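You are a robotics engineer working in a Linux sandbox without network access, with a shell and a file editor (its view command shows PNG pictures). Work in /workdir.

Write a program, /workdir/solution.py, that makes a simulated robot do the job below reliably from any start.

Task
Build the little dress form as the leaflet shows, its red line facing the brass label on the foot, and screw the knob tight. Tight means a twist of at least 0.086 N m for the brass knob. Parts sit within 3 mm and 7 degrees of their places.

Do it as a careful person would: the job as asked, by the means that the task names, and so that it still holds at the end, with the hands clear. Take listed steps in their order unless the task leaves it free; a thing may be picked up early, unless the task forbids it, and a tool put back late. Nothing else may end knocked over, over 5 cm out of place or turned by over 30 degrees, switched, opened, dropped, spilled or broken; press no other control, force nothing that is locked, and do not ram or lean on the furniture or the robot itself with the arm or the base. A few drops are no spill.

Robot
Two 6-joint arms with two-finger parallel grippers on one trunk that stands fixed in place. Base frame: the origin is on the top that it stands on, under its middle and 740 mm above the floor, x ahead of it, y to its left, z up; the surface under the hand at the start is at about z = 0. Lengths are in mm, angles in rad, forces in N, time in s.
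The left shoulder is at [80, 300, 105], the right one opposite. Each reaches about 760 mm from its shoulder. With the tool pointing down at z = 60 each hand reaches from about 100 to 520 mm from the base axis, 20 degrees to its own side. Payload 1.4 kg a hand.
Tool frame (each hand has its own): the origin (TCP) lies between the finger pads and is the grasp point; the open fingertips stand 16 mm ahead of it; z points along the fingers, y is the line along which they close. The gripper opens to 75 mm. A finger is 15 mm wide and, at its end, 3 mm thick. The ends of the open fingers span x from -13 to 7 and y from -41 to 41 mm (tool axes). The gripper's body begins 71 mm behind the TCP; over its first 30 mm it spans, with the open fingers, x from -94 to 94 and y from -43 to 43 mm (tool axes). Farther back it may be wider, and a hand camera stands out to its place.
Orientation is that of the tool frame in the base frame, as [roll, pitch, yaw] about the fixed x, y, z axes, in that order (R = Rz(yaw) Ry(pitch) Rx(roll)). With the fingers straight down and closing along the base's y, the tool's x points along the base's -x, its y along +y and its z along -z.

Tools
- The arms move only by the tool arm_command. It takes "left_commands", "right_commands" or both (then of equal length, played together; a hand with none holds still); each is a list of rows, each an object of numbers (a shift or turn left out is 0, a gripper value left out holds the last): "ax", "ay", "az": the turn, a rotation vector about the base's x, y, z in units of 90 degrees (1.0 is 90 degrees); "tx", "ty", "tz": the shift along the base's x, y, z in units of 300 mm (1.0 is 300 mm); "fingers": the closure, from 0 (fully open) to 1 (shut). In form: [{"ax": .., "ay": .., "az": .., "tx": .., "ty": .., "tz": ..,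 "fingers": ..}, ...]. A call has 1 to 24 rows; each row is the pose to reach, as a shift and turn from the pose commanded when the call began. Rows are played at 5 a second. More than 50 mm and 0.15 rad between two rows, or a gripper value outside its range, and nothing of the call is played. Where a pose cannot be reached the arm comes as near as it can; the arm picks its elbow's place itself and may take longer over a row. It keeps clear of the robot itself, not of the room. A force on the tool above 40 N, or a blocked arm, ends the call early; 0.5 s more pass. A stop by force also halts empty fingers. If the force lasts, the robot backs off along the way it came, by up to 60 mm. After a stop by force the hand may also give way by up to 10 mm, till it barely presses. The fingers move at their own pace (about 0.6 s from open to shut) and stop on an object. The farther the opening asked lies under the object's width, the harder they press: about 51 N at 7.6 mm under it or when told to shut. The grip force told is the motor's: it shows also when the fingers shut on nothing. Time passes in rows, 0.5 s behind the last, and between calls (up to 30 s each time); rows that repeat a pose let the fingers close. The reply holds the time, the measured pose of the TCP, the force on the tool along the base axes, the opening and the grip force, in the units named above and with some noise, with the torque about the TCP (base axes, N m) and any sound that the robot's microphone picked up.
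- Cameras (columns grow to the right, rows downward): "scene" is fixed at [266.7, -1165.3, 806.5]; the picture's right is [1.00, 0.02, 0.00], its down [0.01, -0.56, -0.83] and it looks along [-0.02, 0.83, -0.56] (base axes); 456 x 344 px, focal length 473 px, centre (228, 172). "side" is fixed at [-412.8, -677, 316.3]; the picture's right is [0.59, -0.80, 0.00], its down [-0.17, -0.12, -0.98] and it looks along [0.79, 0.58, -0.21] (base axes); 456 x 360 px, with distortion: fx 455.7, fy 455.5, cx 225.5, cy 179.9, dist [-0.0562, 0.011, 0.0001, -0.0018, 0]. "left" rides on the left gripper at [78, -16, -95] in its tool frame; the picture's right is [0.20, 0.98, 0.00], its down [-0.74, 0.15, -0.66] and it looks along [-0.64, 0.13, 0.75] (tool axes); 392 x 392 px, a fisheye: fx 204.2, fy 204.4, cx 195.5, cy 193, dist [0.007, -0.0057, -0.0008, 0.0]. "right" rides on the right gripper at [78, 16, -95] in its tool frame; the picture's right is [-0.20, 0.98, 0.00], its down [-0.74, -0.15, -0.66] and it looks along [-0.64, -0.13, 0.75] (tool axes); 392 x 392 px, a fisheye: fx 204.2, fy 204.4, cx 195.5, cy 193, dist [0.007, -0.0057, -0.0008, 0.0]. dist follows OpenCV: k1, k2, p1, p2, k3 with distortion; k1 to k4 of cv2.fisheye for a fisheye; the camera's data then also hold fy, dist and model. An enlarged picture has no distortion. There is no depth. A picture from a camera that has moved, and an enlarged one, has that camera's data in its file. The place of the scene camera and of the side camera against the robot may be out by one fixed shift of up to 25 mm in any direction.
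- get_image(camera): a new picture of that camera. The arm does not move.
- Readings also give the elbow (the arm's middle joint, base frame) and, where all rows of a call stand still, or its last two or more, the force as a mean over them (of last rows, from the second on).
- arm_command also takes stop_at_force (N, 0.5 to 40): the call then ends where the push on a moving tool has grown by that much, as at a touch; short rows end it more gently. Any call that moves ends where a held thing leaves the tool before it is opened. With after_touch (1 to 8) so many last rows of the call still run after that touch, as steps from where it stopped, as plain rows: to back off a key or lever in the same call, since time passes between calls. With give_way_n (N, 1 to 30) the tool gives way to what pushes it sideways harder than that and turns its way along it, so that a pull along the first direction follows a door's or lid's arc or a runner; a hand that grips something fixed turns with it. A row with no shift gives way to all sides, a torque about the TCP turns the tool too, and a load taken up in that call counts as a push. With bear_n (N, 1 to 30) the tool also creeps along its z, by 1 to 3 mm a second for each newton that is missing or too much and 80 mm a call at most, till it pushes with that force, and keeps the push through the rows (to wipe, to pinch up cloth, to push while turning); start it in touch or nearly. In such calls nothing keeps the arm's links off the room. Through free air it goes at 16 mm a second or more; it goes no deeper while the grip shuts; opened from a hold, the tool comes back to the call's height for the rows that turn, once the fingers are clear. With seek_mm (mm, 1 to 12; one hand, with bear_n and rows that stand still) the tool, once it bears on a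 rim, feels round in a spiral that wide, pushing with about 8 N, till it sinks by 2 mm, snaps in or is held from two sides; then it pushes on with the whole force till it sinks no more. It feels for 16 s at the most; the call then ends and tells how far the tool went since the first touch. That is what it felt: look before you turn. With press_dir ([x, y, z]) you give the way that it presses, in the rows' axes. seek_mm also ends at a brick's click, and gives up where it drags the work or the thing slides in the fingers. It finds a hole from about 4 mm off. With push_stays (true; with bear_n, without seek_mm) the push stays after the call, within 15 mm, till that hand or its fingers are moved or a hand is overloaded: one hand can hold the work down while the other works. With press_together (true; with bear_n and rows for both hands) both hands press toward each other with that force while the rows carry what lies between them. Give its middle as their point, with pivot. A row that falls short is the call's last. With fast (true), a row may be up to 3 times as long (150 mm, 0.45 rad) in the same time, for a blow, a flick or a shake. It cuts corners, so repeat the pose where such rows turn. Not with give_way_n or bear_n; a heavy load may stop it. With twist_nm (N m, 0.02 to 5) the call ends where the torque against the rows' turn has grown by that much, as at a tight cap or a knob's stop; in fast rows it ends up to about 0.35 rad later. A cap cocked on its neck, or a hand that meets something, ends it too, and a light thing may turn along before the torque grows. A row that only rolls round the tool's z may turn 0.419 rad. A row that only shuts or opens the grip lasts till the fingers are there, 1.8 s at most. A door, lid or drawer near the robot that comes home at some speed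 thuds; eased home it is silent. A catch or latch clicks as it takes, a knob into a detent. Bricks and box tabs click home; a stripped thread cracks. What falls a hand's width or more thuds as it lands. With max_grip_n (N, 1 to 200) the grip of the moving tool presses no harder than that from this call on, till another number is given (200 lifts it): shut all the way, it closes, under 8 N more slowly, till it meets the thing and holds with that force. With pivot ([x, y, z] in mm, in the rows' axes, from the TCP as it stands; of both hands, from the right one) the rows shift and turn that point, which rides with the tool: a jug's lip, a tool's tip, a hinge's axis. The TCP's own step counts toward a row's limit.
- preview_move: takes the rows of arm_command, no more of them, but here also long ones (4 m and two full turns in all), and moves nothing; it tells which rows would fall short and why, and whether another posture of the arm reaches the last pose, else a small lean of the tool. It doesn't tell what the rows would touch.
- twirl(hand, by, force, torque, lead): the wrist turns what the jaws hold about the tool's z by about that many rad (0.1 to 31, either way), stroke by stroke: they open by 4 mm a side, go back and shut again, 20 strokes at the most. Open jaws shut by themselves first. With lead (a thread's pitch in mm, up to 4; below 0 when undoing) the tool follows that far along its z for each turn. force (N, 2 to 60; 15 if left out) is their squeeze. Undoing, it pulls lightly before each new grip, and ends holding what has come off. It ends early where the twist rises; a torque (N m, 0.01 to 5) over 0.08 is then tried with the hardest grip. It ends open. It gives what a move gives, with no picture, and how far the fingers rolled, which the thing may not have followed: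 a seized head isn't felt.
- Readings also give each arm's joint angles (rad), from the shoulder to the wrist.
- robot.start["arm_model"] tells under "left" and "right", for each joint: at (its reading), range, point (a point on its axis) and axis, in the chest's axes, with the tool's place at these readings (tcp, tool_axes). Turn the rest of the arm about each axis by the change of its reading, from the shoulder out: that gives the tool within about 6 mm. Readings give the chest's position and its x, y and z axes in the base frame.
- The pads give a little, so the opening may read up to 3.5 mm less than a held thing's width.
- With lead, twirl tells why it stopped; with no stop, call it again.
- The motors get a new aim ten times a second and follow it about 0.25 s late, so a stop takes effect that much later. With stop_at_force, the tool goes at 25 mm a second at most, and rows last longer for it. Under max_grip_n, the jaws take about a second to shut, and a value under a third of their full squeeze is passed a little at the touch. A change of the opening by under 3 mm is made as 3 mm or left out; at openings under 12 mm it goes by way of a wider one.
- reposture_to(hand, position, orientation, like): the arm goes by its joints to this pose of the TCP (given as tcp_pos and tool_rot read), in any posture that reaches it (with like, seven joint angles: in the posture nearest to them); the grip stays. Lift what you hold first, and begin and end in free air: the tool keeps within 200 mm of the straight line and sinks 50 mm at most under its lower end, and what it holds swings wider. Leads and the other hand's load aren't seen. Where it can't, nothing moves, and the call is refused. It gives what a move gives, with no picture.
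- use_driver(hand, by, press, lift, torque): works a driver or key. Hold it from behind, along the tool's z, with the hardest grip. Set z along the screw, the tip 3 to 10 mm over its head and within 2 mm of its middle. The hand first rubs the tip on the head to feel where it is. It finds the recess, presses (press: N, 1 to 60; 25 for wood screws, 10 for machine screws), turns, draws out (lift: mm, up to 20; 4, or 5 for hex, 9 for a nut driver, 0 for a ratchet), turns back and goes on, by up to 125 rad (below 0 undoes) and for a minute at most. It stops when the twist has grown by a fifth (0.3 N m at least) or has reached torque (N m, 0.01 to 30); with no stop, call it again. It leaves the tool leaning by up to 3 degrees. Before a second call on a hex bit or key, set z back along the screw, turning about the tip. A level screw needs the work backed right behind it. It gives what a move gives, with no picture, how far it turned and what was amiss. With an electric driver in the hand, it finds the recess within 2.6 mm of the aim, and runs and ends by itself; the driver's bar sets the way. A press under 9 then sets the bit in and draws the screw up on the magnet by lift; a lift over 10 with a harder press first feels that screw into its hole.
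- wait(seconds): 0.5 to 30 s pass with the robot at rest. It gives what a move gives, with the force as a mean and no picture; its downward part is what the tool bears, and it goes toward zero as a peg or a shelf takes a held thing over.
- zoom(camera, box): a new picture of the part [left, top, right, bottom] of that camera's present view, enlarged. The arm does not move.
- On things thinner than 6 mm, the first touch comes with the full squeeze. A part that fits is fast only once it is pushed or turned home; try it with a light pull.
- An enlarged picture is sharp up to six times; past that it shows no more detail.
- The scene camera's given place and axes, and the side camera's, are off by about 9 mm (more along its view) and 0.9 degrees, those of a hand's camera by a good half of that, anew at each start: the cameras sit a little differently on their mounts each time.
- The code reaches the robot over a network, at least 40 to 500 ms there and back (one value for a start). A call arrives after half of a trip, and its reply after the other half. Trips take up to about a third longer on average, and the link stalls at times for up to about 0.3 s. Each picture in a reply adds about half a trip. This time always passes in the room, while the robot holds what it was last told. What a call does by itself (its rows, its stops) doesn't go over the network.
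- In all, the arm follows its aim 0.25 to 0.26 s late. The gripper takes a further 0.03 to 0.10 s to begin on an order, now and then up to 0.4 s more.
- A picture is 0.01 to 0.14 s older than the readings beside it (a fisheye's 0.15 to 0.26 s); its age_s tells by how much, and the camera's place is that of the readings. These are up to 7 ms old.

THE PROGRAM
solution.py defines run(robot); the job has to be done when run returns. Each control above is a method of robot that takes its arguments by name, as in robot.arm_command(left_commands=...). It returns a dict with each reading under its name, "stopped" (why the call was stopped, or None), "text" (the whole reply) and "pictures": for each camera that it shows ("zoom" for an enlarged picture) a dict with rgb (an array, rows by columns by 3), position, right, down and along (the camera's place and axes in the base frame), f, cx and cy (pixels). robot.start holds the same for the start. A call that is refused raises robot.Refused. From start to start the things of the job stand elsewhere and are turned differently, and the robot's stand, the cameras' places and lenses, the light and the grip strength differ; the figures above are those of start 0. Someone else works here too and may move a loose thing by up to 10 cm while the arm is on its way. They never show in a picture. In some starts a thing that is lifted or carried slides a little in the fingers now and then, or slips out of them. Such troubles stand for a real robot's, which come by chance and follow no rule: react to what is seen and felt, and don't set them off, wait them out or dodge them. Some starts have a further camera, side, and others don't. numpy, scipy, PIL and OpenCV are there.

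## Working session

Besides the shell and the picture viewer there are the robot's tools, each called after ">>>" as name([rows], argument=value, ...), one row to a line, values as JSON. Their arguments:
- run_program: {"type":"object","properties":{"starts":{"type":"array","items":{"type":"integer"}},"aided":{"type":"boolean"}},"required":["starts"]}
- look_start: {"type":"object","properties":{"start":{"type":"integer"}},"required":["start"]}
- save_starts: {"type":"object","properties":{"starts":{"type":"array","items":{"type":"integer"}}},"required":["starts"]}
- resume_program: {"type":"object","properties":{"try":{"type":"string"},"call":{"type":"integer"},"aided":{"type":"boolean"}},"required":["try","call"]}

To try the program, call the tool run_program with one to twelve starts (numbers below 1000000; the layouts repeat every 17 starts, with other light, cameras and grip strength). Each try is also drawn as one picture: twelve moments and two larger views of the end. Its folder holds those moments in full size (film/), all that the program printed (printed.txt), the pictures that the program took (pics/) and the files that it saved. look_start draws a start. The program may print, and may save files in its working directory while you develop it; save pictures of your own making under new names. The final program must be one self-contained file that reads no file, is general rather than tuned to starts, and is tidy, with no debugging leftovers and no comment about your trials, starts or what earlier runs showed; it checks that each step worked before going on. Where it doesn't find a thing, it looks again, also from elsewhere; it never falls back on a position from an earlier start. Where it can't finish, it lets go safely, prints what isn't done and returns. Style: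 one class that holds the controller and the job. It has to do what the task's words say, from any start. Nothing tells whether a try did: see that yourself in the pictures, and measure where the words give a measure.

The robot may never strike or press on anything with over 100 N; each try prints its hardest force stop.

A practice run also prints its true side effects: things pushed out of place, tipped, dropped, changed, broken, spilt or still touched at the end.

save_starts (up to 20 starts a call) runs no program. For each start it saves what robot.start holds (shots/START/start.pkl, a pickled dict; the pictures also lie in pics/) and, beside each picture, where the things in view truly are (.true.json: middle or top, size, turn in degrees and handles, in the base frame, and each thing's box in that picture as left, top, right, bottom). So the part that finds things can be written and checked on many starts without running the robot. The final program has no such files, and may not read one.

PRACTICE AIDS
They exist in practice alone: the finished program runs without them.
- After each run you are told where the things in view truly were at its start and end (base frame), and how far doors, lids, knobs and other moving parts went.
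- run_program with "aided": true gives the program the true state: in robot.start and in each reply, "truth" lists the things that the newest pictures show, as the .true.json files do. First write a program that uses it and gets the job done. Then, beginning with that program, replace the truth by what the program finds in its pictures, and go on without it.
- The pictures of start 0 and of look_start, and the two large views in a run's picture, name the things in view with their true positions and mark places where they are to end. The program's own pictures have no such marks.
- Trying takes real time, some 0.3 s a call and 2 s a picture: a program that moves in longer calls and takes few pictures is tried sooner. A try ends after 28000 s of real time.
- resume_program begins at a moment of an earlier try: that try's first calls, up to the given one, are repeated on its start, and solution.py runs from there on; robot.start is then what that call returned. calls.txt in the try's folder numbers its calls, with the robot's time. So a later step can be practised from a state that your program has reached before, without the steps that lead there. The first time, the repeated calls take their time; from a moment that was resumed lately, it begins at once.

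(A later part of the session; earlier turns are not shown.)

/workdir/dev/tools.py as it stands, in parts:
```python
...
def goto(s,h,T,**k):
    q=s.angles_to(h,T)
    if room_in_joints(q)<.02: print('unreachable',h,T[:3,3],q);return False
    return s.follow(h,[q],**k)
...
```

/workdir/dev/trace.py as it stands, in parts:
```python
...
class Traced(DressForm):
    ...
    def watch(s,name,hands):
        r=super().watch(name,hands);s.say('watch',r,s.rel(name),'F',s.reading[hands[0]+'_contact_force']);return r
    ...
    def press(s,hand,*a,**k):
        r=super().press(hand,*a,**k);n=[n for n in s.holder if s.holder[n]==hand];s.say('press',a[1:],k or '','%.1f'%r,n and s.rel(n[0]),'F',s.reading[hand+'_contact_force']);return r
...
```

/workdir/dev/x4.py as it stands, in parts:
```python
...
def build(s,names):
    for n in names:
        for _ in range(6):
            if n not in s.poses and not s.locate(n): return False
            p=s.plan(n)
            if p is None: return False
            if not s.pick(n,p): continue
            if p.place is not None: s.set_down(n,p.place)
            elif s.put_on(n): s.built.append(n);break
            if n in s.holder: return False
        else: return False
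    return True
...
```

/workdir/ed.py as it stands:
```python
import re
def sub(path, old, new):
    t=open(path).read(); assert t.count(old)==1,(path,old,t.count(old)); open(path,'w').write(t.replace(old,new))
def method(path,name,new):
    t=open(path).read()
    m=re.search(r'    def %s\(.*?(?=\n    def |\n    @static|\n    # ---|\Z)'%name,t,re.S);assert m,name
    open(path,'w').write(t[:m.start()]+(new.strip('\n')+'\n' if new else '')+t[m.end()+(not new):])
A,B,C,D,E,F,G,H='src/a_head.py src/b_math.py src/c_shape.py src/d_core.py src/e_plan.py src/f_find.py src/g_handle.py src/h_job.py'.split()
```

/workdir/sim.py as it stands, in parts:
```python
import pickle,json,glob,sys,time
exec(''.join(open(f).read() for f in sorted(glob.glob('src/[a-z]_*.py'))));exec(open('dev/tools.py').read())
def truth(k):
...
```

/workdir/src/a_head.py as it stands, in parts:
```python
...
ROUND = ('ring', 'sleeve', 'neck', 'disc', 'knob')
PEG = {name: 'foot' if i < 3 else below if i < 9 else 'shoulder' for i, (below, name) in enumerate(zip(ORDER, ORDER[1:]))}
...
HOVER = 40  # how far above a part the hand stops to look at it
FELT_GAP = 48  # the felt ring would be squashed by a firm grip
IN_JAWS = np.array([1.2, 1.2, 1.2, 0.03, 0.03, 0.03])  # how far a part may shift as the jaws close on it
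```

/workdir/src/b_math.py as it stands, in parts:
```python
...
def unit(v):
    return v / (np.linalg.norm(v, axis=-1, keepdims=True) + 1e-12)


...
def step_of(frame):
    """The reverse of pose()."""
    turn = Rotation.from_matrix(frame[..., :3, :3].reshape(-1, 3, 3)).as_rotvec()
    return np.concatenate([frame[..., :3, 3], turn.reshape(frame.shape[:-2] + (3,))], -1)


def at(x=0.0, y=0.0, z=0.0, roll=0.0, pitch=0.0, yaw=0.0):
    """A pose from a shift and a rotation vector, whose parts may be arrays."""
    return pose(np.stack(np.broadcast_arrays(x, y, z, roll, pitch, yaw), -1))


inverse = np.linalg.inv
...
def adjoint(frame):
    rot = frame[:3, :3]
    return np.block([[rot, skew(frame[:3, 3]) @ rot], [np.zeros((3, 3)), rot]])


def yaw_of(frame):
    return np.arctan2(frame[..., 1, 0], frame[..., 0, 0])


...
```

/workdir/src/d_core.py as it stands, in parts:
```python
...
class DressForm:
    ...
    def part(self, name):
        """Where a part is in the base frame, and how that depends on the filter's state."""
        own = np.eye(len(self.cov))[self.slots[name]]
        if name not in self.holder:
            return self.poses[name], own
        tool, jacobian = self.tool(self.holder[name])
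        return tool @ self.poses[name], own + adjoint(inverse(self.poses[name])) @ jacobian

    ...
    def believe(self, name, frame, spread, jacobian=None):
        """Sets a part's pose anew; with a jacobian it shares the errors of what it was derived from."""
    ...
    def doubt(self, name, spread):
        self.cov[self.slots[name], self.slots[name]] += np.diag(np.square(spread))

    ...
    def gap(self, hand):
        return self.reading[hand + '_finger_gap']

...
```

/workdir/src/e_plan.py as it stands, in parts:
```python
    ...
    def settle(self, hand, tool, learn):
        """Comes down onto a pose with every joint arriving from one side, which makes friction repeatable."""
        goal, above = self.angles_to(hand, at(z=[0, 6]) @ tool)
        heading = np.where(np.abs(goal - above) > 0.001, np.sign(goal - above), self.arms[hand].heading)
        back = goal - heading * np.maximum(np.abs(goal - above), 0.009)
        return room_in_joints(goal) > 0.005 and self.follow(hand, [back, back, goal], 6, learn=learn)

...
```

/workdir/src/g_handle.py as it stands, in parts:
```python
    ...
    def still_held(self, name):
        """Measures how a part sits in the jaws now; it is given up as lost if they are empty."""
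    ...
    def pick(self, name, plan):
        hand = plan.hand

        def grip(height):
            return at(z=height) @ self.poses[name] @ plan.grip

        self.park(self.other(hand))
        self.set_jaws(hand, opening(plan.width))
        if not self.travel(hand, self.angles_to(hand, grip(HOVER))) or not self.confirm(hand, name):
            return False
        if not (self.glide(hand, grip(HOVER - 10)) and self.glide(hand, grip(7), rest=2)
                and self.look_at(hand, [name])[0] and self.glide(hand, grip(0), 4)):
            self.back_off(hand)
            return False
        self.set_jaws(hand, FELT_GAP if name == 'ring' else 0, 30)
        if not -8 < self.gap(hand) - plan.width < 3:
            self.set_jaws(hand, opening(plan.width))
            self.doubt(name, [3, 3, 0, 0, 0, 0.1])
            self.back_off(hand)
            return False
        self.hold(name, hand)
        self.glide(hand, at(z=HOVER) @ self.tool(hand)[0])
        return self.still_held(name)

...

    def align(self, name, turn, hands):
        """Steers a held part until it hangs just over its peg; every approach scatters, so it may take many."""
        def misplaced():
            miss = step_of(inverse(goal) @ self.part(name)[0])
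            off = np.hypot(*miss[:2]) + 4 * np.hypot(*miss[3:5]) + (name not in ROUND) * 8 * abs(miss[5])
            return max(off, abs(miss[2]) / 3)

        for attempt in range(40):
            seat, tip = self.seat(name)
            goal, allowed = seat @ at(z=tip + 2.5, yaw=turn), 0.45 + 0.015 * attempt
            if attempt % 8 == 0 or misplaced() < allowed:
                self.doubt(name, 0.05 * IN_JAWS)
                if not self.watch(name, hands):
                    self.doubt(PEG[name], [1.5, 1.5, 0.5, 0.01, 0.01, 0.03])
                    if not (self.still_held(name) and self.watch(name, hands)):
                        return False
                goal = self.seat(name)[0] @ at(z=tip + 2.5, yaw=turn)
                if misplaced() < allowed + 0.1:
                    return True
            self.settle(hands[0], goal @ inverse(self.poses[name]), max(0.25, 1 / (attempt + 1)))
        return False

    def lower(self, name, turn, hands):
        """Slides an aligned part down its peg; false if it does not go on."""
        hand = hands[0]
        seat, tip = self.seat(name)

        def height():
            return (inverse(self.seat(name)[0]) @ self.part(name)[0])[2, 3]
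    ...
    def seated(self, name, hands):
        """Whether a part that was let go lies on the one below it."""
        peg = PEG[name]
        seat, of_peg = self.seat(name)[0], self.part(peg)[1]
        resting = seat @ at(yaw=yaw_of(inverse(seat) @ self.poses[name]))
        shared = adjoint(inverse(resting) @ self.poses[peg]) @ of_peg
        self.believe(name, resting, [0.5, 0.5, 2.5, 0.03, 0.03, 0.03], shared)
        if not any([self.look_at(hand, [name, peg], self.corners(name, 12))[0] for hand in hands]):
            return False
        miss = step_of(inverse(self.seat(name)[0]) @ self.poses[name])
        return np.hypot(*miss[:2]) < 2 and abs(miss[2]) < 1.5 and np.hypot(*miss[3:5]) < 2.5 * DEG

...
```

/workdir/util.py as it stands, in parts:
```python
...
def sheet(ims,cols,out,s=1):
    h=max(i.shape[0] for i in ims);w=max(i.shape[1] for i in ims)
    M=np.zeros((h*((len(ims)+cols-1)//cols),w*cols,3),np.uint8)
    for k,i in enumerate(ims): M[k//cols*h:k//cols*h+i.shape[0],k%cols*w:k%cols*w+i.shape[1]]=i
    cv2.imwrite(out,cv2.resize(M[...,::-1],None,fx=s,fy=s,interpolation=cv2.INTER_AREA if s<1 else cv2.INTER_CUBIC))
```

>>> run_program(starts=[2], aided=true)

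```text
start 2: the program ran to its end; ended at 492 s after 316 calls; force stops 0; side effects: none; picture: runs/021_start2/film.png
truly, at the start (base frame, mm): iron foot middle [324.0, 233.0, 42.0], turned -167.0 degrees; felt ring middle [382.0, 5.0, 9.0], turned 169.0 degrees; turned sleeve middle [426.0, 113.0, 18.0], turned 175.0 degrees; oval plate middle [180.0, -22.0, 11.0], turned -76.0 degrees; seat section middle [360.0, 421.0, 18.0], turned -158.0 degrees; hip section middle [422.0, -152.0, 19.0], turned -18.0 degrees; waist section middle [462.0, 279.0, 18.0], turned -83.0 degrees; midriff section middle [270.0, -158.0, 18.0], turned -13.0 degrees; bust section middle [237.0, 367.0, 20.0], turned -4.0 degrees; shoulder section middle [256.0, -251.0, 36.0], turned -14.0 degrees; neck section middle [211.0, 87.0, 9.0], turned -103.0 degrees; neck disc middle [198.0, 214.0, 5.0], turned 35.0 degrees; brass knob middle [481.0, 144.0, 11.0], turned -117.0 degrees; figure card middle [595.0, -188.0, 120.0], turned -93.0 degrees; leaflet middle [643.0, 451.0, 133.0], turned -92.0 degrees
truly, at the end (base frame, mm): iron foot middle [324.0, 233.0, 42.0], turned -167.0 degrees; felt ring middle [324.0, 233.0, 29.0], turned -160.0 degrees; turned sleeve middle [325.0, 233.0, 56.0], turned -179.0 degrees; oval plate middle [325.0, 233.0, 85.0], turned 13.0 degrees; seat section middle [324.0, 235.0, 104.0], turned 13.0 degrees; hip section middle [325.0, 236.0, 131.0], turned 13.0 degrees; waist section middle [325.0, 235.0, 158.0], turned 13.0 degrees; midriff section middle [325.0, 233.0, 184.0], turned 12.0 degrees; bust section middle [411.0, 106.0, 20.0], turned -7.0 degrees; shoulder section middle [256.0, -251.0, 36.0], turned -14.0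 degrees; neck section middle [211.0, 87.0, 9.0], turned -103.0 degrees; neck disc middle [198.0, 214.0, 5.0], turned 35.0 degrees; brass knob middle [481.0, 144.0, 11.0], turned -117.0 degrees
unreachable left [380. 280. 200.] [-0.2   0.18  1.39  1.59  0.81 -1.64]
unreachable right [ 380. -280.  200.] [-0.19  0.18  1.4   1.58  0.82 -1.62]
midriff
```

```bash
cd /workdir && grep -v '^ *p[0-9]' runs/021_start2/log.txt | cut -c1-170
```

```text
    35 plan ring [382.85   4.12  -0.02] left tilt 33 w 54 score 1.00 False
    35 pick ring
    51  gap 48.3 1.9
    53 put_on ring
    64  watch True [ 0.99  0.08 78.28 -0.22  0.38  0.53] F [1.0, -0.5, 0.3]
    74  watch True [ 0.64 -0.41 64.59  0.1   0.69 -0.55] F [-0.4, 0.4, 1.0]
    81  watch True [-0.42  0.59 64.2   0.19  0.31 -0.35] F [-0.3, 0.0, 0.5]
    88  watch True [ 0.05 -0.26 64.81  0.03  0.12 -0.41] F [-0.5, -1.2, 0.7]
    90  press (3, 2)  5.6 [-2.11  1.01 59.27  0.23  0.67 -0.43] F [-0.5, -0.8, 1.3]
    90  watch True [-0.43 -0.1  59.1  -1.57 -5.6  -1.15] F [-0.5, -0.8, 1.3]
    92  STOPPED stopped in row 1 (left hand): the held thing left the tool; the commanded pose is now the measured one
    93  press (6, 3)  -0.1 [-0.28  1.53 59.22 -1.48 -5.58 -1.32] F [-0.5, 0.4, 0.1]
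    94  before [-0.28  1.53 59.22 -1.48 -5.58 -1.32]
    94  seated True [ 0.75 -0.63  0.18  0.19  0.34 -0.88]
    98 plan sleeve [426.64 113.01  -0.03] left tilt 33 w 32 score 0.99 False
    98 pick sleeve
   116  gap 31.0 28.3
   118 put_on sleeve
   128  watch True [-1.55  1.6  57.49  0.36 -0.18 -0.73] F [0.9, -1.0, 0.3]
   133  watch True [-0.43  0.32 46.83 -0.27 -0.07  0.36] F [0.9, -1.0, 1.2]
   135  press (3, 2)  7.3 [ 0.01  0.14 39.54  0.   -0.15  0.33] F [0.2, -0.2, 0.9]
   135  watch True [-0.51  0.24 39.12 -0.07 -0.32  0.59] F [0.2, -0.2, 0.9]
   138  press (6, 3)  16.6 [ 0.   -0.37 22.55  0.05 -0.05  0.62] F [0.6, -0.4, 0.8]
   139  press (6, 3)  14.1 [-0.22 -0.03  8.55  0.38  0.48  0.63] F [0.1, -0.1, 1.3]
   141  press (3, 3)  6.6 [-0.88  0.21  1.96  0.48  0.7   0.64] F [-0.2, 0.0, 0.1]
   142  press (2, 3)  3.7 [-0.82  0.1  -1.76  0.53  0.82  0.63] F [-2.6, 0.6, 6.9]
   144  before [-0.82  0.1  -1.76  0.53  0.82  0.63]
   144  seated True [-0.5  -0.11 -0.23 -0.09 -0.12  0.78]
   147 plan plate [179.27 -22.33  -0.02] left tilt 33 w 54 score 0.96 False
   147 pick plate
   167  gap 53.1 28.1
   169 put_on plate
   181  watch True [ 2.25 -1.27 19.44  0.16 -0.34  0.44] F [0.6, -0.4, 0.4]
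   192  watch True [ 0.46  0.22  9.79 -0.28 -0.21 -0.2 ] F [-0.6, 0.3, 1.1]
   194  press (3, 2)  6.5 [-0.24 -0.23  3.33  0.02 -0.01  0.2 ] F [-0.1, -0.8, 0.5]
   194  watch True [ 0.05 -0.12  3.35 -0.24 -0.09  0.31] F [-0.1, -0.8, 0.5]
   196  press (2, 3)  3.4 [ 0.35 -0.19 -0.07 -0.19 -0.12  0.36] F [-2.3, -1.2, 3.9]
   198  before [ 0.35 -0.19 -0.07 -0.19 -0.12  0.36]
   198  seated True [-0.08 -0.16  0.01 -0.23 -0.03  0.02]
   202 plan seat [359.18 424.81   0.  ] left tilt 33 w 22 score 0.62 False
   202 pick seat
   223  gap 21.0 27.1
   224 put_on seat
   242  watch True [-1.    1.73 19.97  0.55 -0.02 -0.14] F [0.8, 0.4, 0.2]
   258  watch True [-0.11  0.47 11.82  0.14 -0.24 -0.04] F [1.3, 0.6, 0.3]
   260  press (3, 2)  5.5 [ 0.11  0.27  6.32  0.07 -0.28 -0.21] F [1.7, -0.4, 0.2]
   260  watch True [ 0.01  0.06  6.06  0.15 -0.32 -0.04] F [1.7, -0.4, 0.2]
   262  press (2, 3)  5.1 [-0.27 -0.14  0.98  0.16 -0.28 -0.07] F [2.2, 0.7, 0.8]
   264  before [-0.27 -0.14  0.98  0.16 -0.28 -0.07]
   264  seated True [ 0.25  0.18  0.1   0.04 -0.01  0.4 ]
   267 plan hip [ 422.39 -155.89    0.02] left tilt 45 w 12 score 0.65 False
   267 pick hip
   288  gap 10.9 29.0
   290 put_on hip
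   301  watch True [ 0.37 -0.58 27.86 -1.01 -0.96  0.27] F [1.4, -1.7, -0.1]
   312  watch True [-0.13 -0.5  10.92 -0.13  0.03 -0.02] F [0.5, -1.2, 0.5]
   314  press (3, 2)  7.7 [-0.34 -0.01  3.19 -0.03  0.09  0.03] F [-0.2, -0.2, 0.5]
   314  watch True [ 0.21 -0.04  3.48  0.14 -0.01  0.06] F [-0.2, -0.2, 0.5]
   316  press (2, 3)  3.3 [ 0.72  0.21  0.24 -0.03 -0.2   0.2 ] F [0.8, -1.6, 2.2]
   317  before [ 0.72  0.21  0.24 -0.03 -0.2   0.2 ]
   317  seated True [-0.12  0.05 -0.05 -0.44 -0.01  0.57]
   320 plan waist [461.23 279.25   0.  ] left tilt 33 w 52 score 0.89 False
   320 pick waist
   342  gap 50.4 27.0
   344 put_on waist
   356  watch True [-2.94  1.61 20.72  0.2  -0.21  0.13] F [1.1, 0.6, 0.7]
   369  watch True [-0.08 -0.21 10.85 -0.13  0.37  0.26] F [0.8, -0.4, 1.2]
   371  press (3, 2)  7.2 [ 0.13 -0.24  3.7  -0.07  0.27  0.25] F [1.0, 0.2, 0.8]
   371  watch True [ 0.27 -0.01  3.59  0.1   0.2   0.18] F [1.0, 0.2, 0.8]
   373  press (2, 3)  3.1 [ 0.15  0.46  0.54  0.04 -0.03  0.21] F [0.4, -0.1, 1.4]
   375  before [ 0.15  0.46  0.54  0.04 -0.03  0.21]
   375  seated True [-0.08  0.29 -0.06  0.07  0.04  0.08]
   378 plan midriff [ 269.74 -158.55    0.  ] left tilt 33 w 50 score 0.93 False
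   378 pick midriff
   399  gap 47.9 25.6
   400 put_on midriff
   412  watch True [-2.74  2.04 19.32 -0.64  0.35  0.53] F [0.4, -0.4, 1.3]
   419  watch True [ 0.76 -0.63 10.8   0.01  0.12 -0.27] F [1.1, -1.1, 1.4]
   423  watch True [-0.17  0.02 11.73 -0.24  0.02  0.  ] F [0.9, -0.7, 1.2]
   426  press (3, 2)  7.3 [-0.11 -0.25  4.39 -0.29 -0.12 -0.06] F [1.6, -0.3, 0.8]
   426  watch True [-0.5  -0.12  4.19 -0.12  0.08 -0.  ] F [1.6, -0.3, 0.8]
   427  press (2, 3)  4.3 [-0.55 -0.04 -0.14 -0.18  0.09 -0.04] F [0.6, 0.0, 1.5]
   429  before [-0.55 -0.04 -0.14 -0.18  0.09 -0.04]
   429  seated True [-0.57  0.04 -0.21  0.02  0.12  0.45]
   432 plan bust [236.4  371.01  -0.  ] left tilt 9 w 58 score 0.70 [330.   0.]
   432 pick bust
   453  gap 56.5 26.7
   455 set_down bust
   469 plan bust [330.   0.   0.] left tilt 33 w 58 score 0.96 False
   469 pick bust
   480  gap 56.7 27.2
   482 put_on bust
   487  STOPPED stopped in row 12 (left hand): the held thing left the tool; the commanded pose is now the measured one
   487  SOUND heard: thud
   488  travel FAILED left
   488 put_on FAILED bust
   488 built ['foot', 'ring', 'sleeve', 'plate', 'seat', 'hip', 'waist', 'midriff']
```

View /workdir/runs/021_start2/film.png

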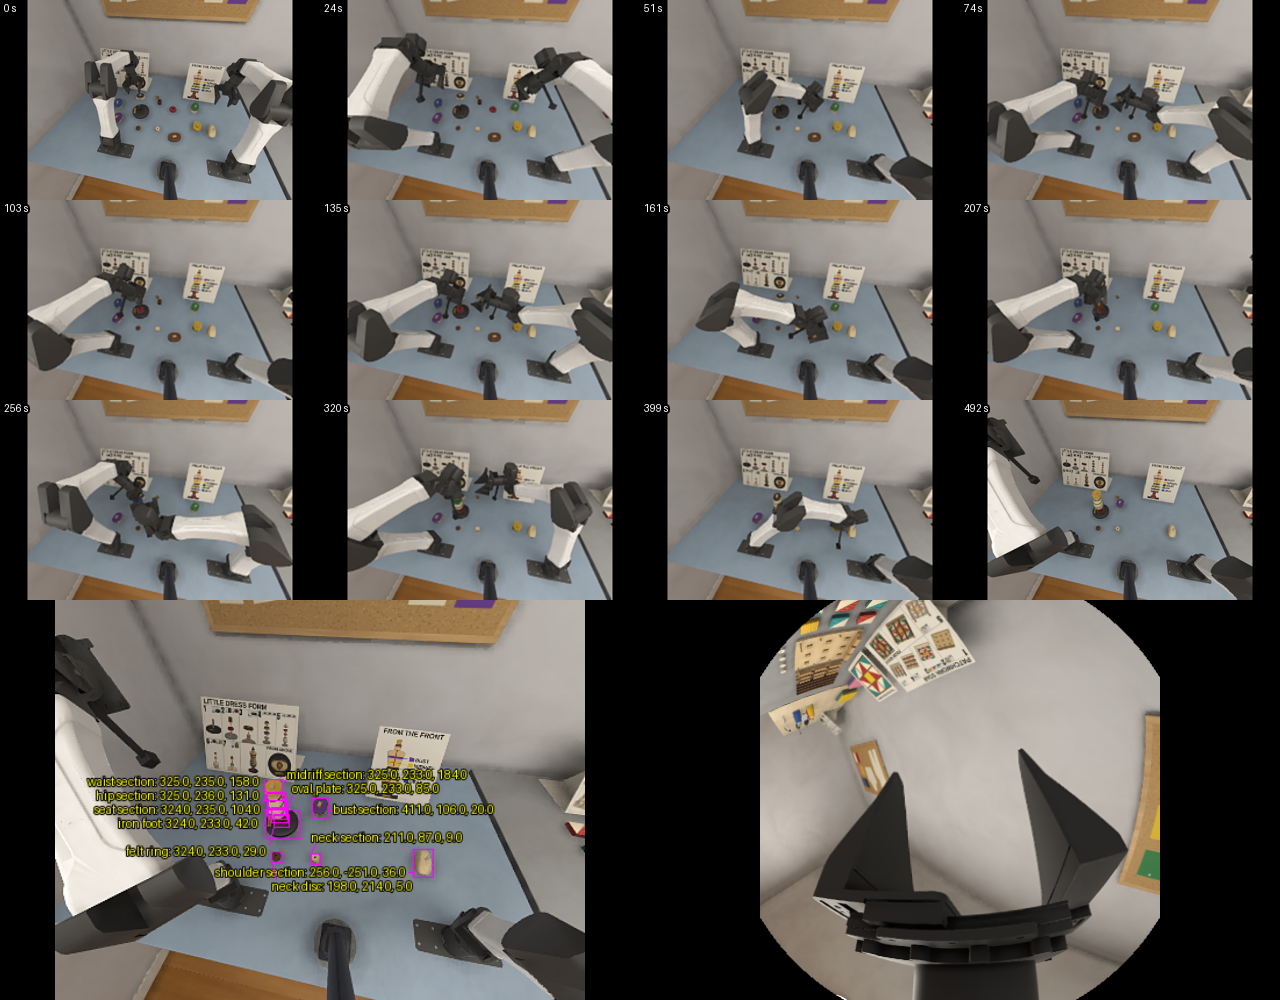

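```bash
cd /workdir && python - <<'EOF'
from ed import *
method(G,'align','''
    def align(self, name, turn, hands):
        """Steers a held part until it hangs just over its peg; every approach scatters, so it may take many."""
        def goal(height):
            seat, tip = self.seat(name)
            return seat @ at(z=tip + height, yaw=turn)

        def misplaced(height):
            miss = step_of(inverse(goal(height)) @ self.part(name)[0])
            off = np.hypot(*miss[:2]) + 4 * np.hypot(*miss[3:5]) + (name not in ROUND) * 8 * abs(miss[5])
            return max(off, abs(miss[2]) / 4)

        for attempt in range(40):
            allowed = 0.5 + 0.015 * attempt
            if attempt and misplaced(7.5) < allowed + 0.2:
                self.press(hands[0], unit((goal(1) - self.part(name)[0])[:3, 3]), 2, 2)
            if attempt % 8 == 0 or misplaced(2.5) < allowed:
                self.doubt(name, 0.05 * IN_JAWS)
                if not self.watch(name, hands):
                    self.doubt(PEG[name], [1.5, 1.5, 0.5, 0.01, 0.01, 0.03])
                    if not (self.still_held(name) and self.watch(name, hands)):
                        return False
                if attempt and misplaced(2.5) < allowed + 0.1:
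                    return True
            if not self.settle(hands[0], goal(7.5) @ inverse(self.poses[name]), max(0.3, 1 / (attempt + 1))):
                return False
        return False
''')
sub(G,"""        resting = seat @ at(yaw=yaw_of(inverse(seat) @ self.poses[name]))
        shared = adjoint(inverse(resting) @ self.poses[peg]) @ of_peg
        self.believe(name, resting, [""","""        shared = adjoint(inverse(seat) @ self.poses[peg]) @ of_peg
        self.believe(name, seat, [""")
sub(A,"FELT_GAP = 48 ","FELT_GAP = 47 ")
sub(G,"if not -8 < self.gap(hand)","if not -9 < self.gap(hand)")
sub('dev/x4.py',"            if n in s.holder: return False\n","            if n in s.holder and s.still_held(n): return False\n")
sub('dev/tools.py',"print('unreachable',h,T[:3,3],q);","")
EOF
./mk dev/tools.py dev/trace.py dev/x4.py
```

```text
(no output)
```

>>> run_program(starts=[0,2,3,7], aided=true)

```text
start 0: the program ran to its end; ended at 896 s after 627 calls; force stops 0; side effects: none; picture: runs/022_start0/film.png
truly, at the start (base frame, mm): iron foot middle [349.0, -125.0, 42.0], turned 43.0 degrees; felt ring middle [518.0, -171.0, 9.0], turned -58.0 degrees; turned sleeve middle [225.0, -64.0, 18.0], turned 122.0 degrees; oval plate middle [243.0, 67.0, 11.0], turned -122.0 degrees; seat section middle [385.0, 365.0, 18.0], turned 20.0 degrees; hip section middle [407.0, -287.0, 19.0], turned 139.0 degrees; waist section middle [551.0, -76.0, 18.0], turned 98.0 degrees; midriff section middle [185.0, -246.0, 18.0], turned 168.0 degrees; bust section middle [465.0, 114.0, 20.0], turned -89.0 degrees; shoulder section middle [197.0, -402.0, 36.0], turned -118.0 degrees; neck section middle [334.0, 228.0, 9.0], turned 90.0 degrees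; neck disc middle [510.0, 232.0, 5.0], turned 18.0 degrees; brass knob middle [377.0, -394.0, 11.0], turned -67.0 degrees; leaflet middle [655.0, 259.0, 133.0], turned -91.0 degrees; figure card middle [667.0, -283.0, 120.0], turned -93.0 degrees
truly, at the end (base frame, mm): iron foot middle [349.0, -125.0, 42.0], turned 43.0 degrees; felt ring middle [350.0, -125.0, 29.0], turned -45.0 degrees; turned sleeve middle [350.0, -125.0, 56.0], turned 132.0 degrees; oval plate middle [350.0, -125.0, 85.0], turned -138.0 degrees; seat section middle [349.0, -123.0, 104.0], turned 42.0 degrees; hip section middle [349.0, -124.0, 131.0], turned 42.0 degrees; waist section middle [350.0, -124.0, 158.0], turned 42.0 degrees; midriff section middle [352.0, -126.0, 184.0], turned 43.0 degrees; bust section middle [353.0, -127.0, 212.0], turned 44.0 degrees; shoulder section middle [352.0, -126.0, 258.0], turned 43.0 degrees; neck section middle [351.0, -125.0, 262.0], turned 49.0 degrees; neck disc middle [351.0, -125.0, 276.0], turned -73.0 degrees; brass knob middle [377.0, -394.0, 11.0], turned -67.0 degrees
disc

start 2: the program ran to its end; ended at 755 s after 509 calls; force stops 0; side effects: form bust is still touched; picture: runs/022_start2/film.png
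truly, at the start (base frame, mm): iron foot middle [324.0, 233.0, 42.0], turned -167.0 degrees; felt ring middle [382.0, 5.0, 9.0], turned 169.0 degrees; turned sleeve middle [426.0, 113.0, 18.0], turned 175.0 degrees; oval plate middle [180.0, -22.0, 11.0], turned -76.0 degrees; seat section middle [360.0, 421.0, 18.0], turned -158.0 degrees; hip section middle [422.0, -152.0, 19.0], turned -18.0 degrees; waist section middle [462.0, 279.0, 18.0], turned -83.0 degrees; midriff section middle [270.0, -158.0, 18.0], turned -13.0 degrees; bust section middle [237.0, 367.0, 20.0], turned -4.0 degrees; shoulder section middle [256.0, -251.0, 36.0], turned -14.0 degrees; neck section middle [211.0, 87.0, 9.0], turned -103.0 degrees; neck disc middle [198.0, 214.0, 5.0], turned 35.0 degrees; brass knob middle [481.0, 144.0, 11.0], turned -117.0 degrees; figure card middle [595.0, -188.0, 120.0], turned -93.0 degrees; leaflet middle [643.0, 451.0, 133.0], turned -92.0 degrees
truly, at the end (base frame, mm): iron foot middle [324.0, 233.0, 42.0], turned -167.0 degrees; felt ring middle [325.0, 233.0, 29.0], turned -168.0 degrees; turned sleeve middle [325.0, 233.0, 56.0], turned 179.0 degrees; oval plate middle [324.0, 233.0, 85.0], turned 13.0 degrees; seat section middle [325.0, 231.0, 104.0], turned -168.0 degrees; hip section middle [325.0, 231.0, 131.0], turned -168.0 degrees; waist section middle [325.0, 232.0, 158.0], turned -167.0 degrees; midriff section middle [325.0, 234.0, 184.0], turned -168.0 degrees; bust section middle [263.0, 492.0, 432.0], turned -136.0 degrees; shoulder section middle [256.0, -251.0, 36.0], turned -14.0 degrees; neck section middle [211.0, 87.0, 9.0], turned -103.0 degrees; neck disc middle [198.0, 214.0, 5.0], turned 35.0 degrees; brass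 knob middle [481.0, 144.0, 11.0], turned -117.0 degrees
midriff

start 3: the program ran to its end; ended at 228 s after 188 calls; force stops 0; side effects: form cushion is still touched; picture: runs/022_start3/film.png
truly, at the start (base frame, mm): iron foot middle [221.0, 195.0, 42.0], turned -150.0 degrees; felt ring middle [489.0, 79.0, 9.0], turned -88.0 degrees; turned sleeve middle [468.0, 207.0, 18.0], turned 9.0 degrees; oval plate middle [223.0, 24.0, 11.0], turned 8.0 degrees; seat section middle [257.0, 469.0, 18.0], turned 86.0 degrees; hip section middle [421.0, -103.0, 19.0], turned -77.0 degrees; waist section middle [398.0, 93.0, 18.0], turned -102.0 degrees; midriff section middle [161.0, -173.0, 18.0], turned -85.0 degrees; bust section middle [379.0, 211.0, 20.0], turned -117.0 degrees; shoulder section middle [280.0, -279.0, 36.0], turned 5.0 degrees; neck section middle [552.0, 155.0, 9.0], turned 63.0 degrees; neck disc middle [305.0, 336.0, 5.0], turned -30.0 degrees; brass knob middle [308.0, 18.0, 11.0], turned 32.0 degrees; leaflet middle [665.0, 429.0, 133.0], turned -90.0 degrees; figure card middle [652.0, -71.0, 120.0], turned -96.0 degrees
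truly, at the end (base frame, mm): iron foot middle [221.0, 195.0, 42.0], turned -150.0 degrees; felt ring middle [260.0, -494.0, 434.0], turned -176.0 degrees; turned sleeve middle [468.0, 207.0, 18.0], turned 9.0 degrees; oval plate middle [223.0, 24.0, 11.0], turned 8.0 degrees; seat section middle [257.0, 469.0, 18.0], turned 86.0 degrees; hip section middle [421.0, -103.0, 19.0], turned -77.0 degrees; waist section middle [398.0, 93.0, 18.0], turned -102.0 degrees; midriff section middle [161.0, -173.0, 18.0], turned -85.0 degrees; bust section middle [379.0, 211.0, 20.0], turned -117.0 degrees; shoulder section middle [280.0, -279.0, 36.0], turned 5.0 degrees; neck section middle [552.0, 155.0, 9.0], turned 63.0 degrees; neck disc middle [305.0, 336.0, 5.0], turned -30.0 degrees; brass knob middle [308.0, 18.0, 11.0], turned 32.0 degrees
foot

start 7: the program ran to its end; ended at 247 s after 172 calls; force stops 0; side effects: form cushion is still touched; picture: runs/022_start7/film.png
truly, at the start (base frame, mm): iron foot middle [379.0, 25.0, 42.0], turned 87.0 degrees; felt ring middle [518.0, 48.0, 9.0], turned -86.0 degrees; turned sleeve middle [196.0, 271.0, 18.0], turned 68.0 degrees; oval plate middle [227.0, -35.0, 11.0], turned 61.0 degrees; seat section middle [502.0, 158.0, 18.0], turned 81.0 degrees; hip section middle [451.0, -325.0, 19.0], turned 23.0 degrees; waist section middle [236.0, 106.0, 18.0], turned -147.0 degrees; midriff section middle [81.0, -141.0, 18.0], turned -165.0 degrees; bust section middle [336.0, 485.0, 20.0], turned -116.0 degrees; shoulder section middle [357.0, -220.0, 36.0], turned -91.0 degrees; neck section middle [428.0, 244.0, 9.0], turned -142.0 degrees; neck disc middle [364.0, 206.0, 5.0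], turned -179.0 degrees; brass knob middle [460.0, -110.0, 11.0], turned -17.0 degrees; leaflet middle [654.0, 346.0, 133.0], turned -91.0 degrees; figure card middle [640.0, -158.0, 120.0], turned -88.0 degrees
truly, at the end (base frame, mm): iron foot middle [379.0, 25.0, 42.0], turned 87.0 degrees; felt ring middle [260.0, 495.0, 432.0], turned -20.0 degrees; turned sleeve middle [196.0, 271.0, 18.0], turned 68.0 degrees; oval plate middle [227.0, -35.0, 11.0], turned 61.0 degrees; seat section middle [502.0, 158.0, 18.0], turned 81.0 degrees; hip section middle [451.0, -325.0, 19.0], turned 23.0 degrees; waist section middle [236.0, 106.0, 18.0], turned -147.0 degrees; midriff section middle [81.0, -141.0, 18.0], turned -165.0 degrees; bust section middle [336.0, 485.0, 20.0], turned -116.0 degrees; shoulder section middle [357.0, -220.0, 36.0], turned -91.0 degrees; neck section middle [428.0, 244.0, 9.0], turned -142.0 degrees; neck disc middle [364.0, 206.0, 5.0], turned -179.0 degrees; brass knob middle [460.0, -110.0, 11.0], turned -17.0 degrees
foot
```

```bash
cd /workdir && L(){ grep -v '^ *p[0-9]' runs/$1/log.txt | cut -c1-150; }; echo 3; L 022_start3 | head -50; echo 7; L 022_start7 | head -40; echo 2; L 022_start2 | tail -32
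```

```text
3
    31 plan ring [490.16  78.67  -0.  ] right tilt 33 w 54 score 1.00 False
    31 pick ring
    46  STOPPED stopped in row 3 (right hand): the held thing left the tool; the commanded pose is now the measured one
    46  gap 46.4 4.4
    48 put_on ring
    58  watch True [ 4.37 -3.16 74.89  0.23 -0.43 -0.63] F [1.1, 2.5, -0.1]
    66  press (2, 2)  5.2 [ 0.09  0.57 65.2   0.05  0.   -0.01] F [1.2, 3.6, 0.4]
    71  press (2, 2)  3.1 [-0.44 -0.1  68.04 -0.15  0.12 -0.02] F [1.4, 4.1, 0.7]
    74  press (2, 2)  5.3 [ 0.35  0.65 64.38 -0.03 -0.04  0.11] F [1.6, 3.4, 0.6]
    76  press (2, 2)  3.4 [ 0.17  0.14 67.12 -0.17 -0.13 -0.14] F [1.3, 2.8, 0.8]
    76  watch True [-0.35  0.85 67.37 -0.35 -0.18 -0.29] F [1.3, 2.8, 0.8]
    91  press (2, 2)  4.0 [ 0.1   0.47 64.75  0.27  0.12  0.01] F [1.0, 3.2, 0.1]
    91  watch True [-0.05  0.74 64.97  0.19  0.01  0.05] F [1.0, 3.2, 0.1]
    93  press (3, 2)  2.2 [ 0.04 -0.07 62.87 -0.19  0.52  0.07] F [0.7, 3.1, 1.4]
    93  watch True [ 0.19 -0.08 62.78 -0.14  0.33 -0.05] F [0.7, 3.1, 1.4]
    93  lower FAILED ring
    96  watch True [-0.84 -0.96 71.68 -0.21  0.36 -0.11] F [-0.2, -0.2, -0.4]
   102  press (2, 2)  6.5 [ 0.92  1.07 65.81 -0.04 -0.29  0.04] F [1.0, 3.4, 1.5]
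   112  press (2, 2)  3.6 [-0.08 -0.04 69.09  0.02  0.28 -0.17] F [-0.3, 2.1, -0.4]
   112  watch True [-0.4   0.52 69.04 -0.02  0.16  0.03] F [-0.3, 2.1, -0.4]
   117  press (2, 2)  6.4 [ 1.21  0.2  63.65  0.19 -0.3  -0.01] F [0.7, 2.4, 0.6]
   123  press (2, 2)  4.8 [ 0.44  0.42 65.06  0.09 -0.17 -0.07] F [1.1, 3.1, 1.5]
   123  watch True [-0.06  0.28 65.28 -0.05 -0.03 -0.14] F [1.1, 3.1, 1.5]
   125  press (3, 2)  2.4 [-0.42 -1.06 62.96 -0.52  0.46 -0.08] F [1.1, 2.3, 2.6]
   125  watch True [-0.32 -0.3  62.83  0.09 -0.07 -0.1 ] F [1.1, 2.3, 2.6]
   125  lower FAILED ring
   127  watch True [ 0.16  0.3  70.07  0.19 -0.23  0.11] F [0.0, -1.5, -0.1]
   132  press (2, 2)  2.7 [ 0.11  0.1  65.96  0.22  0.11  0.17] F [1.1, 3.3, 1.2]
   132  watch True [-0.    0.68 65.49  0.17 -0.04  0.36] F [1.1, 3.3, 1.2]
   136  press (2, 2)  4.5 [ 0.55 -0.04 65.44 -0.18 -0.27 -0.03] F [0.5, 2.6, 0.9]
   138  press (2, 2)  5.3 [ 0.96  0.56 63.3  -0.07 -0.24 -0.03] F [1.1, 3.7, 1.3]
   143  press (2, 2)  5.7 [ 0.67  0.97 64.35  0.07 -0.06  0.12] F [0.5, 3.3, 0.3]
   146  press (2, 2)  4.6 [-0.09  0.34 65.17 -0.06  0.1   0.1 ] F [1.2, 2.5, 0.7]
   146  watch True [-0.75 -0.47 66.02 -0.28  0.22  0.15] F [1.2, 2.5, 0.7]
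   149  press (2, 2)  3.1 [-0.67  0.1  67.76 -0.14  0.34  0.12] F [0.9, 3.4, 0.4]
   149  watch True [-0.52  0.6  66.97 -0.1   0.23  0.23] F [0.9, 3.4, 0.4]
   152  press (2, 2)  3.3 [-0.53  0.05 66.   -0.36  0.15 -0.03] F [1.2, 2.8, 0.6]
   152  watch True [-0.57 -0.05 65.93 -0.38  0.11  0.06] F [1.2, 2.8, 0.6]
   154  press (3, 2)  3.1 [-0.63 -0.81 62.83 -0.64  0.5   0.08] F [1.0, 2.1, 2.7]
   154  watch True [-0.34 -0.22 62.65  0.15 -0.31  0.04] F [1.0, 2.1, 2.7]
   154  lower FAILED ring
   156  watch True [ 0.25  0.12 62.57  0.43 -1.01 -0.19] F [0.1, 0.0, -1.1]
   168  press (2, 2)  1.0 [-0.62  0.34 71.22 -0.15  0.29  0.01] F [1.1, 2.8, 1.1]
   172  watch True [ 1.51  1.28 66.73  0.   -0.55  0.36] F [0.7, 3.0, -0.2]
   176  press (2, 2)  3.3 [ 0.43 -0.31 67.37  0.    0.1   0.17] F [1.9, 2.0, 1.0]
   176  watch True [ 0.36 -0.84 67.47 -0.02  0.04  0.27] F [1.9, 2.0, 1.0]
   180  press (2, 2)  5.7 [ 0.86  1.04 63.35  0.1  -0.33 -0.23] F [0.9, 2.2, 1.0]
   182  press (2, 2)  1.0 [-0.11 -0.78 67.74 -0.13  0.16  0.04] F [0.5, 2.0, 0.6]
   189  watch True [ 1.64  1.72 64.89  0.31 -0.41  0.17] F [0.6, 3.5, 0.5]
   197  press (2, 2)  3.5 [ 0.67  0.48 67.02  0.18  0.03 -0.03] F [2.0, 1.4, 0.4]
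7
    36 plan ring [518.85  47.66  -0.  ] left tilt 33 w 54 score 0.99 False
    36 pick ring
    52  STOPPED stopped in row 4 (left hand): the held thing left the tool; the commanded pose is now the measured one
    53  gap 46.7 4.5
    55 put_on ring
    63  watch True [ 1.9   2.86 68.32  0.89 -1.09 -0.74] F [0.1, -1.3, -0.5]
    73  press (2, 2)  4.4 [-0.17 -0.08 67.92 -0.22  0.01  0.11] F [-0.5, -0.1, 0.9]
    81  watch True [ 2.09 -2.49 72.07 -0.25  0.05  1.19] F [1.0, 1.1, 1.3]
    93  press (2, 2)  3.5 [ 0.28  0.28 68.57 -0.13 -0.2  -0.02] F [0.2, 0.5, 0.4]
   100  press (2, 2)  3.5 [-0.43  0.09 67.47 -0.    0.22 -0.08] F [-0.2, -0.1, 1.1]
   100  watch True [-0.66 -0.51 67.1   0.01  0.19  1.1 ] F [-0.2, -0.1, 1.1]
   104  press (2, 2)  4.6 [ 0.28  0.64 64.67 -0.07 -0.01  0.16] F [-0.5, -0.1, 1.8]
   104  watch True [ 0.6   0.65 64.14 -0.01 -0.13 -0.6 ] F [-0.5, -0.1, 1.8]
   110  press (2, 2)  3.8 [ 0.25  0.59 67.43 -0.21 -0.07 -0.1 ] F [0.3, 0.5, 1.1]
   110  watch True [ 0.34  0.21 66.85 -0.15 -0.08 -0.48] F [0.3, 0.5, 1.1]
   112  press (3, 2)  4.3 [-0.38 -0.34 62.6  -0.38  0.06 -0.52] F [-0.9, 0.4, 3.6]
   112  watch True [-0.22  0.15 62.76 -0.59 -0.27 -1.34] F [-0.9, 0.4, 3.6]
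   112  lower FAILED ring
   116  watch True [-1.15 -0.38 70.   -0.57 -0.09 -0.73] F [-0.3, 0.4, 0.3]
   126  press (2, 2)  3.6 [ 0.17  1.08 66.5  -0.1  -0.16 -0.04] F [0.2, -0.8, 1.4]
   134  watch True [-0.95 -1.05 69.52 -0.05 -0.11  0.59] F [0.8, 0.9, 1.6]
   146  press (2, 2)  3.6 [-0.45 -0.06 68.47  0.04  0.01 -0.02] F [0.1, 0.5, -0.3]
   151  watch True [ 2.09 -0.75 68.73  0.02  0.01 -0.27] F [-0.2, 0.8, 1.2]
   159  press (2, 2)  4.3 [ 0.33  0.22 67.42 -0.03  0.15 -0.09] F [-0.7, 0.4, 0.9]
   159  watch True [ 0.22 -0.36 66.91  0.01  0.11  0.39] F [-0.7, 0.4, 0.9]
   162  press (3, 2)  4.5 [-0.57 -1.   62.4  -0.15  0.22  0.47] F [0.1, 0.0, 5.5]
   162  watch True [-0.49 -0.37 62.73  2.02 -2.06 -0.3 ] F [0.1, 0.0, 5.5]
   162  lower FAILED ring
   165  watch True [ 0.34  2.11 68.41  3.35 -2.73 -0.55] F [-0.2, 0.7, -0.8]
   176  press (2, 2)  4.7 [-0.04  0.16 67.63  0.18 -0.01  0.06] F [0.6, -0.8, 1.3]
   176  watch True [ 0.46 -0.42 67.53  0.64 -0.16  0.4 ] F [0.6, -0.8, 1.3]
   180  press (2, 2)  3.3 [-0.18  0.38 67.4   0.06  0.08  0.05] F [0.5, 0.4, 1.7]
   180  watch True [-0.05  0.18 67.45  0.23  0.02 -0.24] F [0.5, 0.4, 1.7]
   182  press (3, 2)  4.7 [-0.89 -0.08 62.73  0.13  0.19 -0.27] F [-1.0, 0.4, 2.5]
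   182  watch True [-0.32  0.33 62.71  0.24 -0.2  -0.66] F [-1.0, 0.4, 2.5]
   182  lower FAILED ring
   185  watch True [-1.31  2.2  69.57  0.67 -0.45 -0.28] F [0.0, 0.7, 0.1]
   201  press (2, 2)  3.5 [-0.39  0.82 67.12 -0.06 -0.03  0.14] F [0.1, 0.6, 0.3]
   204  press (2, 2)  3.3 [-0.4  -0.25 66.06 -0.02  0.07  0.33] F [-0.4, 0.3, 1.1]
   204  watch True [ 0.07 -1.22 65.64  0.04  0.03  0.91] F [-0.4, 0.3, 1.1]
2
   669  watch True [-0.41 -0.5  12.54 -0.37 -0.42  0.  ] F [0.5, -1.6, 0.2]
   671  press (3, 2)  5.0 [-0.58 -0.24  7.62  0.06  0.21 -0.04] F [0.8, -0.7, 2.5]
   671  watch True [-0.1  -0.64  7.82  0.07  0.49  0.01] F [0.8, -0.7, 2.5]
   671  lower FAILED bust
   675  watch True [ 0.54 -1.21 12.56 -0.62 -0.63 -0.18] F [0.3, 0.2, -0.6]
   679  press (2, 2)  5.1 [ 0.85 -0.44 11.34 -0.14  0.03  0.02] F [0.6, -1.5, 0.6]
   685  press (2, 2)  4.3 [ 0.14  0.05 11.81 -0.11 -0.14  0.05] F [1.0, -0.3, 1.7]
   685  watch True [-0.08  0.4  12.11 -0.04 -0.06  0.02] F [1.0, -0.3, 1.7]
   687  press (3, 2)  3.5 [-1.17  0.93  8.68  0.61  0.91 -0.02] F [0.6, -1.4, 1.3]
   687  watch True [-0.25  0.21  8.5   0.53  1.54 -0.15] F [0.6, -1.4, 1.3]
   687  lower FAILED bust
   691  watch True [-1.33 -0.15 12.01 -0.48  0.13 -0.54] F [0.0, 0.6, -0.4]
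   696  press (2, 2)  5.0 [ 0.82  0.18 11.46  0.1  -0.12  0.08] F [1.3, -0.2, 1.3]
   703  press (2, 2)  4.6 [ 0.18 -0.18 12.38 -0.1   0.01  0.06] F [0.8, -1.7, 1.4]
   703  watch True [-0.04  0.33 12.54 -0.06 -0.03  0.08] F [0.8, -1.7, 1.4]
   705  press (3, 2)  4.6 [-1.06  0.6   8.01  0.33  0.6   0.12] F [1.5, -1.0, 3.1]
   705  watch True [ 0.05 -0.23  8.06  0.53  1.31 -0.03] F [1.5, -1.0, 3.1]
   705  lower FAILED bust
   708  watch True [-0.47  0.69 12.2  -0.3   0.1  -0.37] F [0.3, -0.1, 0.1]
   718  press (2, 2)  3.6 [-0.7  -0.26 10.98 -0.   -0.14  0.  ] F [1.5, -0.5, 0.7]
   723  press (2, 2)  4.6 [ 0.72 -0.02 11.49 -0.   -0.02 -0.16] F [0.6, -1.7, 1.5]
   726  press (2, 2)  5.6 [-0.02 -0.29 12.05 -0.16  0.13  0.11] F [0.1, -2.2, 1.4]
   726  watch True [-0.94  0.68 12.04 -0.19 -0.03  0.3 ] F [0.1, -2.2, 1.4]
   730  press (2, 2)  4.3 [ 0.44 -0.62 13.76  0.14  0.16  0.13] F [1.2, 0.2, 1.5]
   730  watch True [ 0.23 -0.72 13.49  0.01  0.23  0.2 ] F [1.2, 0.2, 1.5]
   740  press (2, 2)  4.5 [ 0.4  -0.44 12.02 -0.07 -0.13 -0.01] F [0.8, 0.0, 0.7]
   740  watch True [ 0.13 -0.23 12.36 -0.12 -0.04 -0.03] F [0.8, 0.0, 0.7]
   742  press (3, 2)  4.1 [-1.11  0.28  8.29  0.42  0.74 -0.02] F [1.1, -0.9, 1.5]
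   742  watch True [ 0.11 -0.4   7.95  0.66  1.33  0.12] F [1.1, -0.9, 1.5]
   742  lower FAILED bust
   745 put_on FAILED bust
   745 built ['foot', 'ring', 'sleeve', 'plate', 'seat', 'hip', 'waist', 'midriff']
```

```bash
cd /workdir && tail -12 runs/022_start2/log.txt | cut -c1-120; grep -n -B4 -A3 'lower FAILED' runs/022_start3/log.txt | head -12 | cut -c1-120; cat > sh.py <<'EOF'
import sys,glob,cv2
from util import sheet
ims=[];d=None
for a in sys.argv[1:]:
    if '_' in a: d='runs/%03d_start%s'%(int(a.split('_')[0]),a.split('_')[1])
    else: ims.append(cv2.imread('%s/p%03d.jpg'%(d,int(a)))[...,::-1])
sheet(ims,min(3,len(ims)) if len(ims)!=4 else 2,'v/a.png',0.66 if len(ims)>2 else 1)
EOF
cat util.py
```

```text
   740  press (2, 2)  4.5 [ 0.4  -0.44 12.02 -0.07 -0.13 -0.01] F [0.8, 0.0, 0.7]
        p158 l bust 0.94 midr 0.88
        p159 r bust 0.70 midr 0.77
   740  watch True [ 0.13 -0.23 12.36 -0.12 -0.04 -0.03] F [0.8, 0.0, 0.7]
   742  press (3, 2)  4.1 [-1.11  0.28  8.29  0.42  0.74 -0.02] F [1.1, -0.9, 1.5]
        p160 l bust 0.96 midr 0.93
        p161 r bust 0.69 midr 0.64
   742  watch True [ 0.11 -0.4   7.95  0.66  1.33  0.12] F [1.1, -0.9, 1.5]
   742  lower FAILED bust
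   745 put_on FAILED bust
       p162 l bust 0.97
   745 built ['foot', 'ring', 'sleeve', 'plate', 'seat', 'hip', 'waist', 'midriff']
38-    93  press (3, 2)  2.2 [ 0.04 -0.07 62.87 -0.19  0.52  0.07] F [0.7, 3.1, 1.4]
39-        p025 r ring 0.82 foot 0.97
40-        p026 l ring 0.87 foot 0.98
41-    93  watch True [ 0.19 -0.08 62.78 -0.14  0.33 -0.05] F [0.7, 3.1, 1.4]
42:    93  lower FAILED ring
43-        p027 r ring 0.80 foot 0.95
44-        p028 l ring 0.84 foot 0.97
45-    96  watch True [-0.84 -0.96 71.68 -0.21  0.36 -0.11] F [-0.2, -0.2, -0.4]
--
56-   125  press (3, 2)  2.4 [-0.42 -1.06 62.96 -0.52  0.46 -0.08] F [1.1, 2.3, 2.6]
57-        p033 r ring 0.83 foot 0.98
58-        p034 l ring 0.86 foot 0.98
import pickle,numpy as np,cv2,sys,glob
def sheet(ims,cols,out,s=1):
    h=max(i.shape[0] for i in ims);w=max(i.shape[1] for i in ims)
    M=np.zeros((h*((len(ims)+cols-1)//cols),w*cols,3),np.uint8)
    for k,i in enumerate(ims): M[k//cols*h:k//cols*h+i.shape[0],k%cols*w:k%cols*w+i.shape[1]]=i
    cv2.imwrite(out,cv2.resize(M[...,::-1],None,fx=s,fy=s,interpolation=cv2.INTER_AREA if s<1 else cv2.INTER_CUBIC))
```

```bash
cd /workdir && python sh.py 22_2 158 159 161 22_3 25 26 28
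```

```text
(no output)
```

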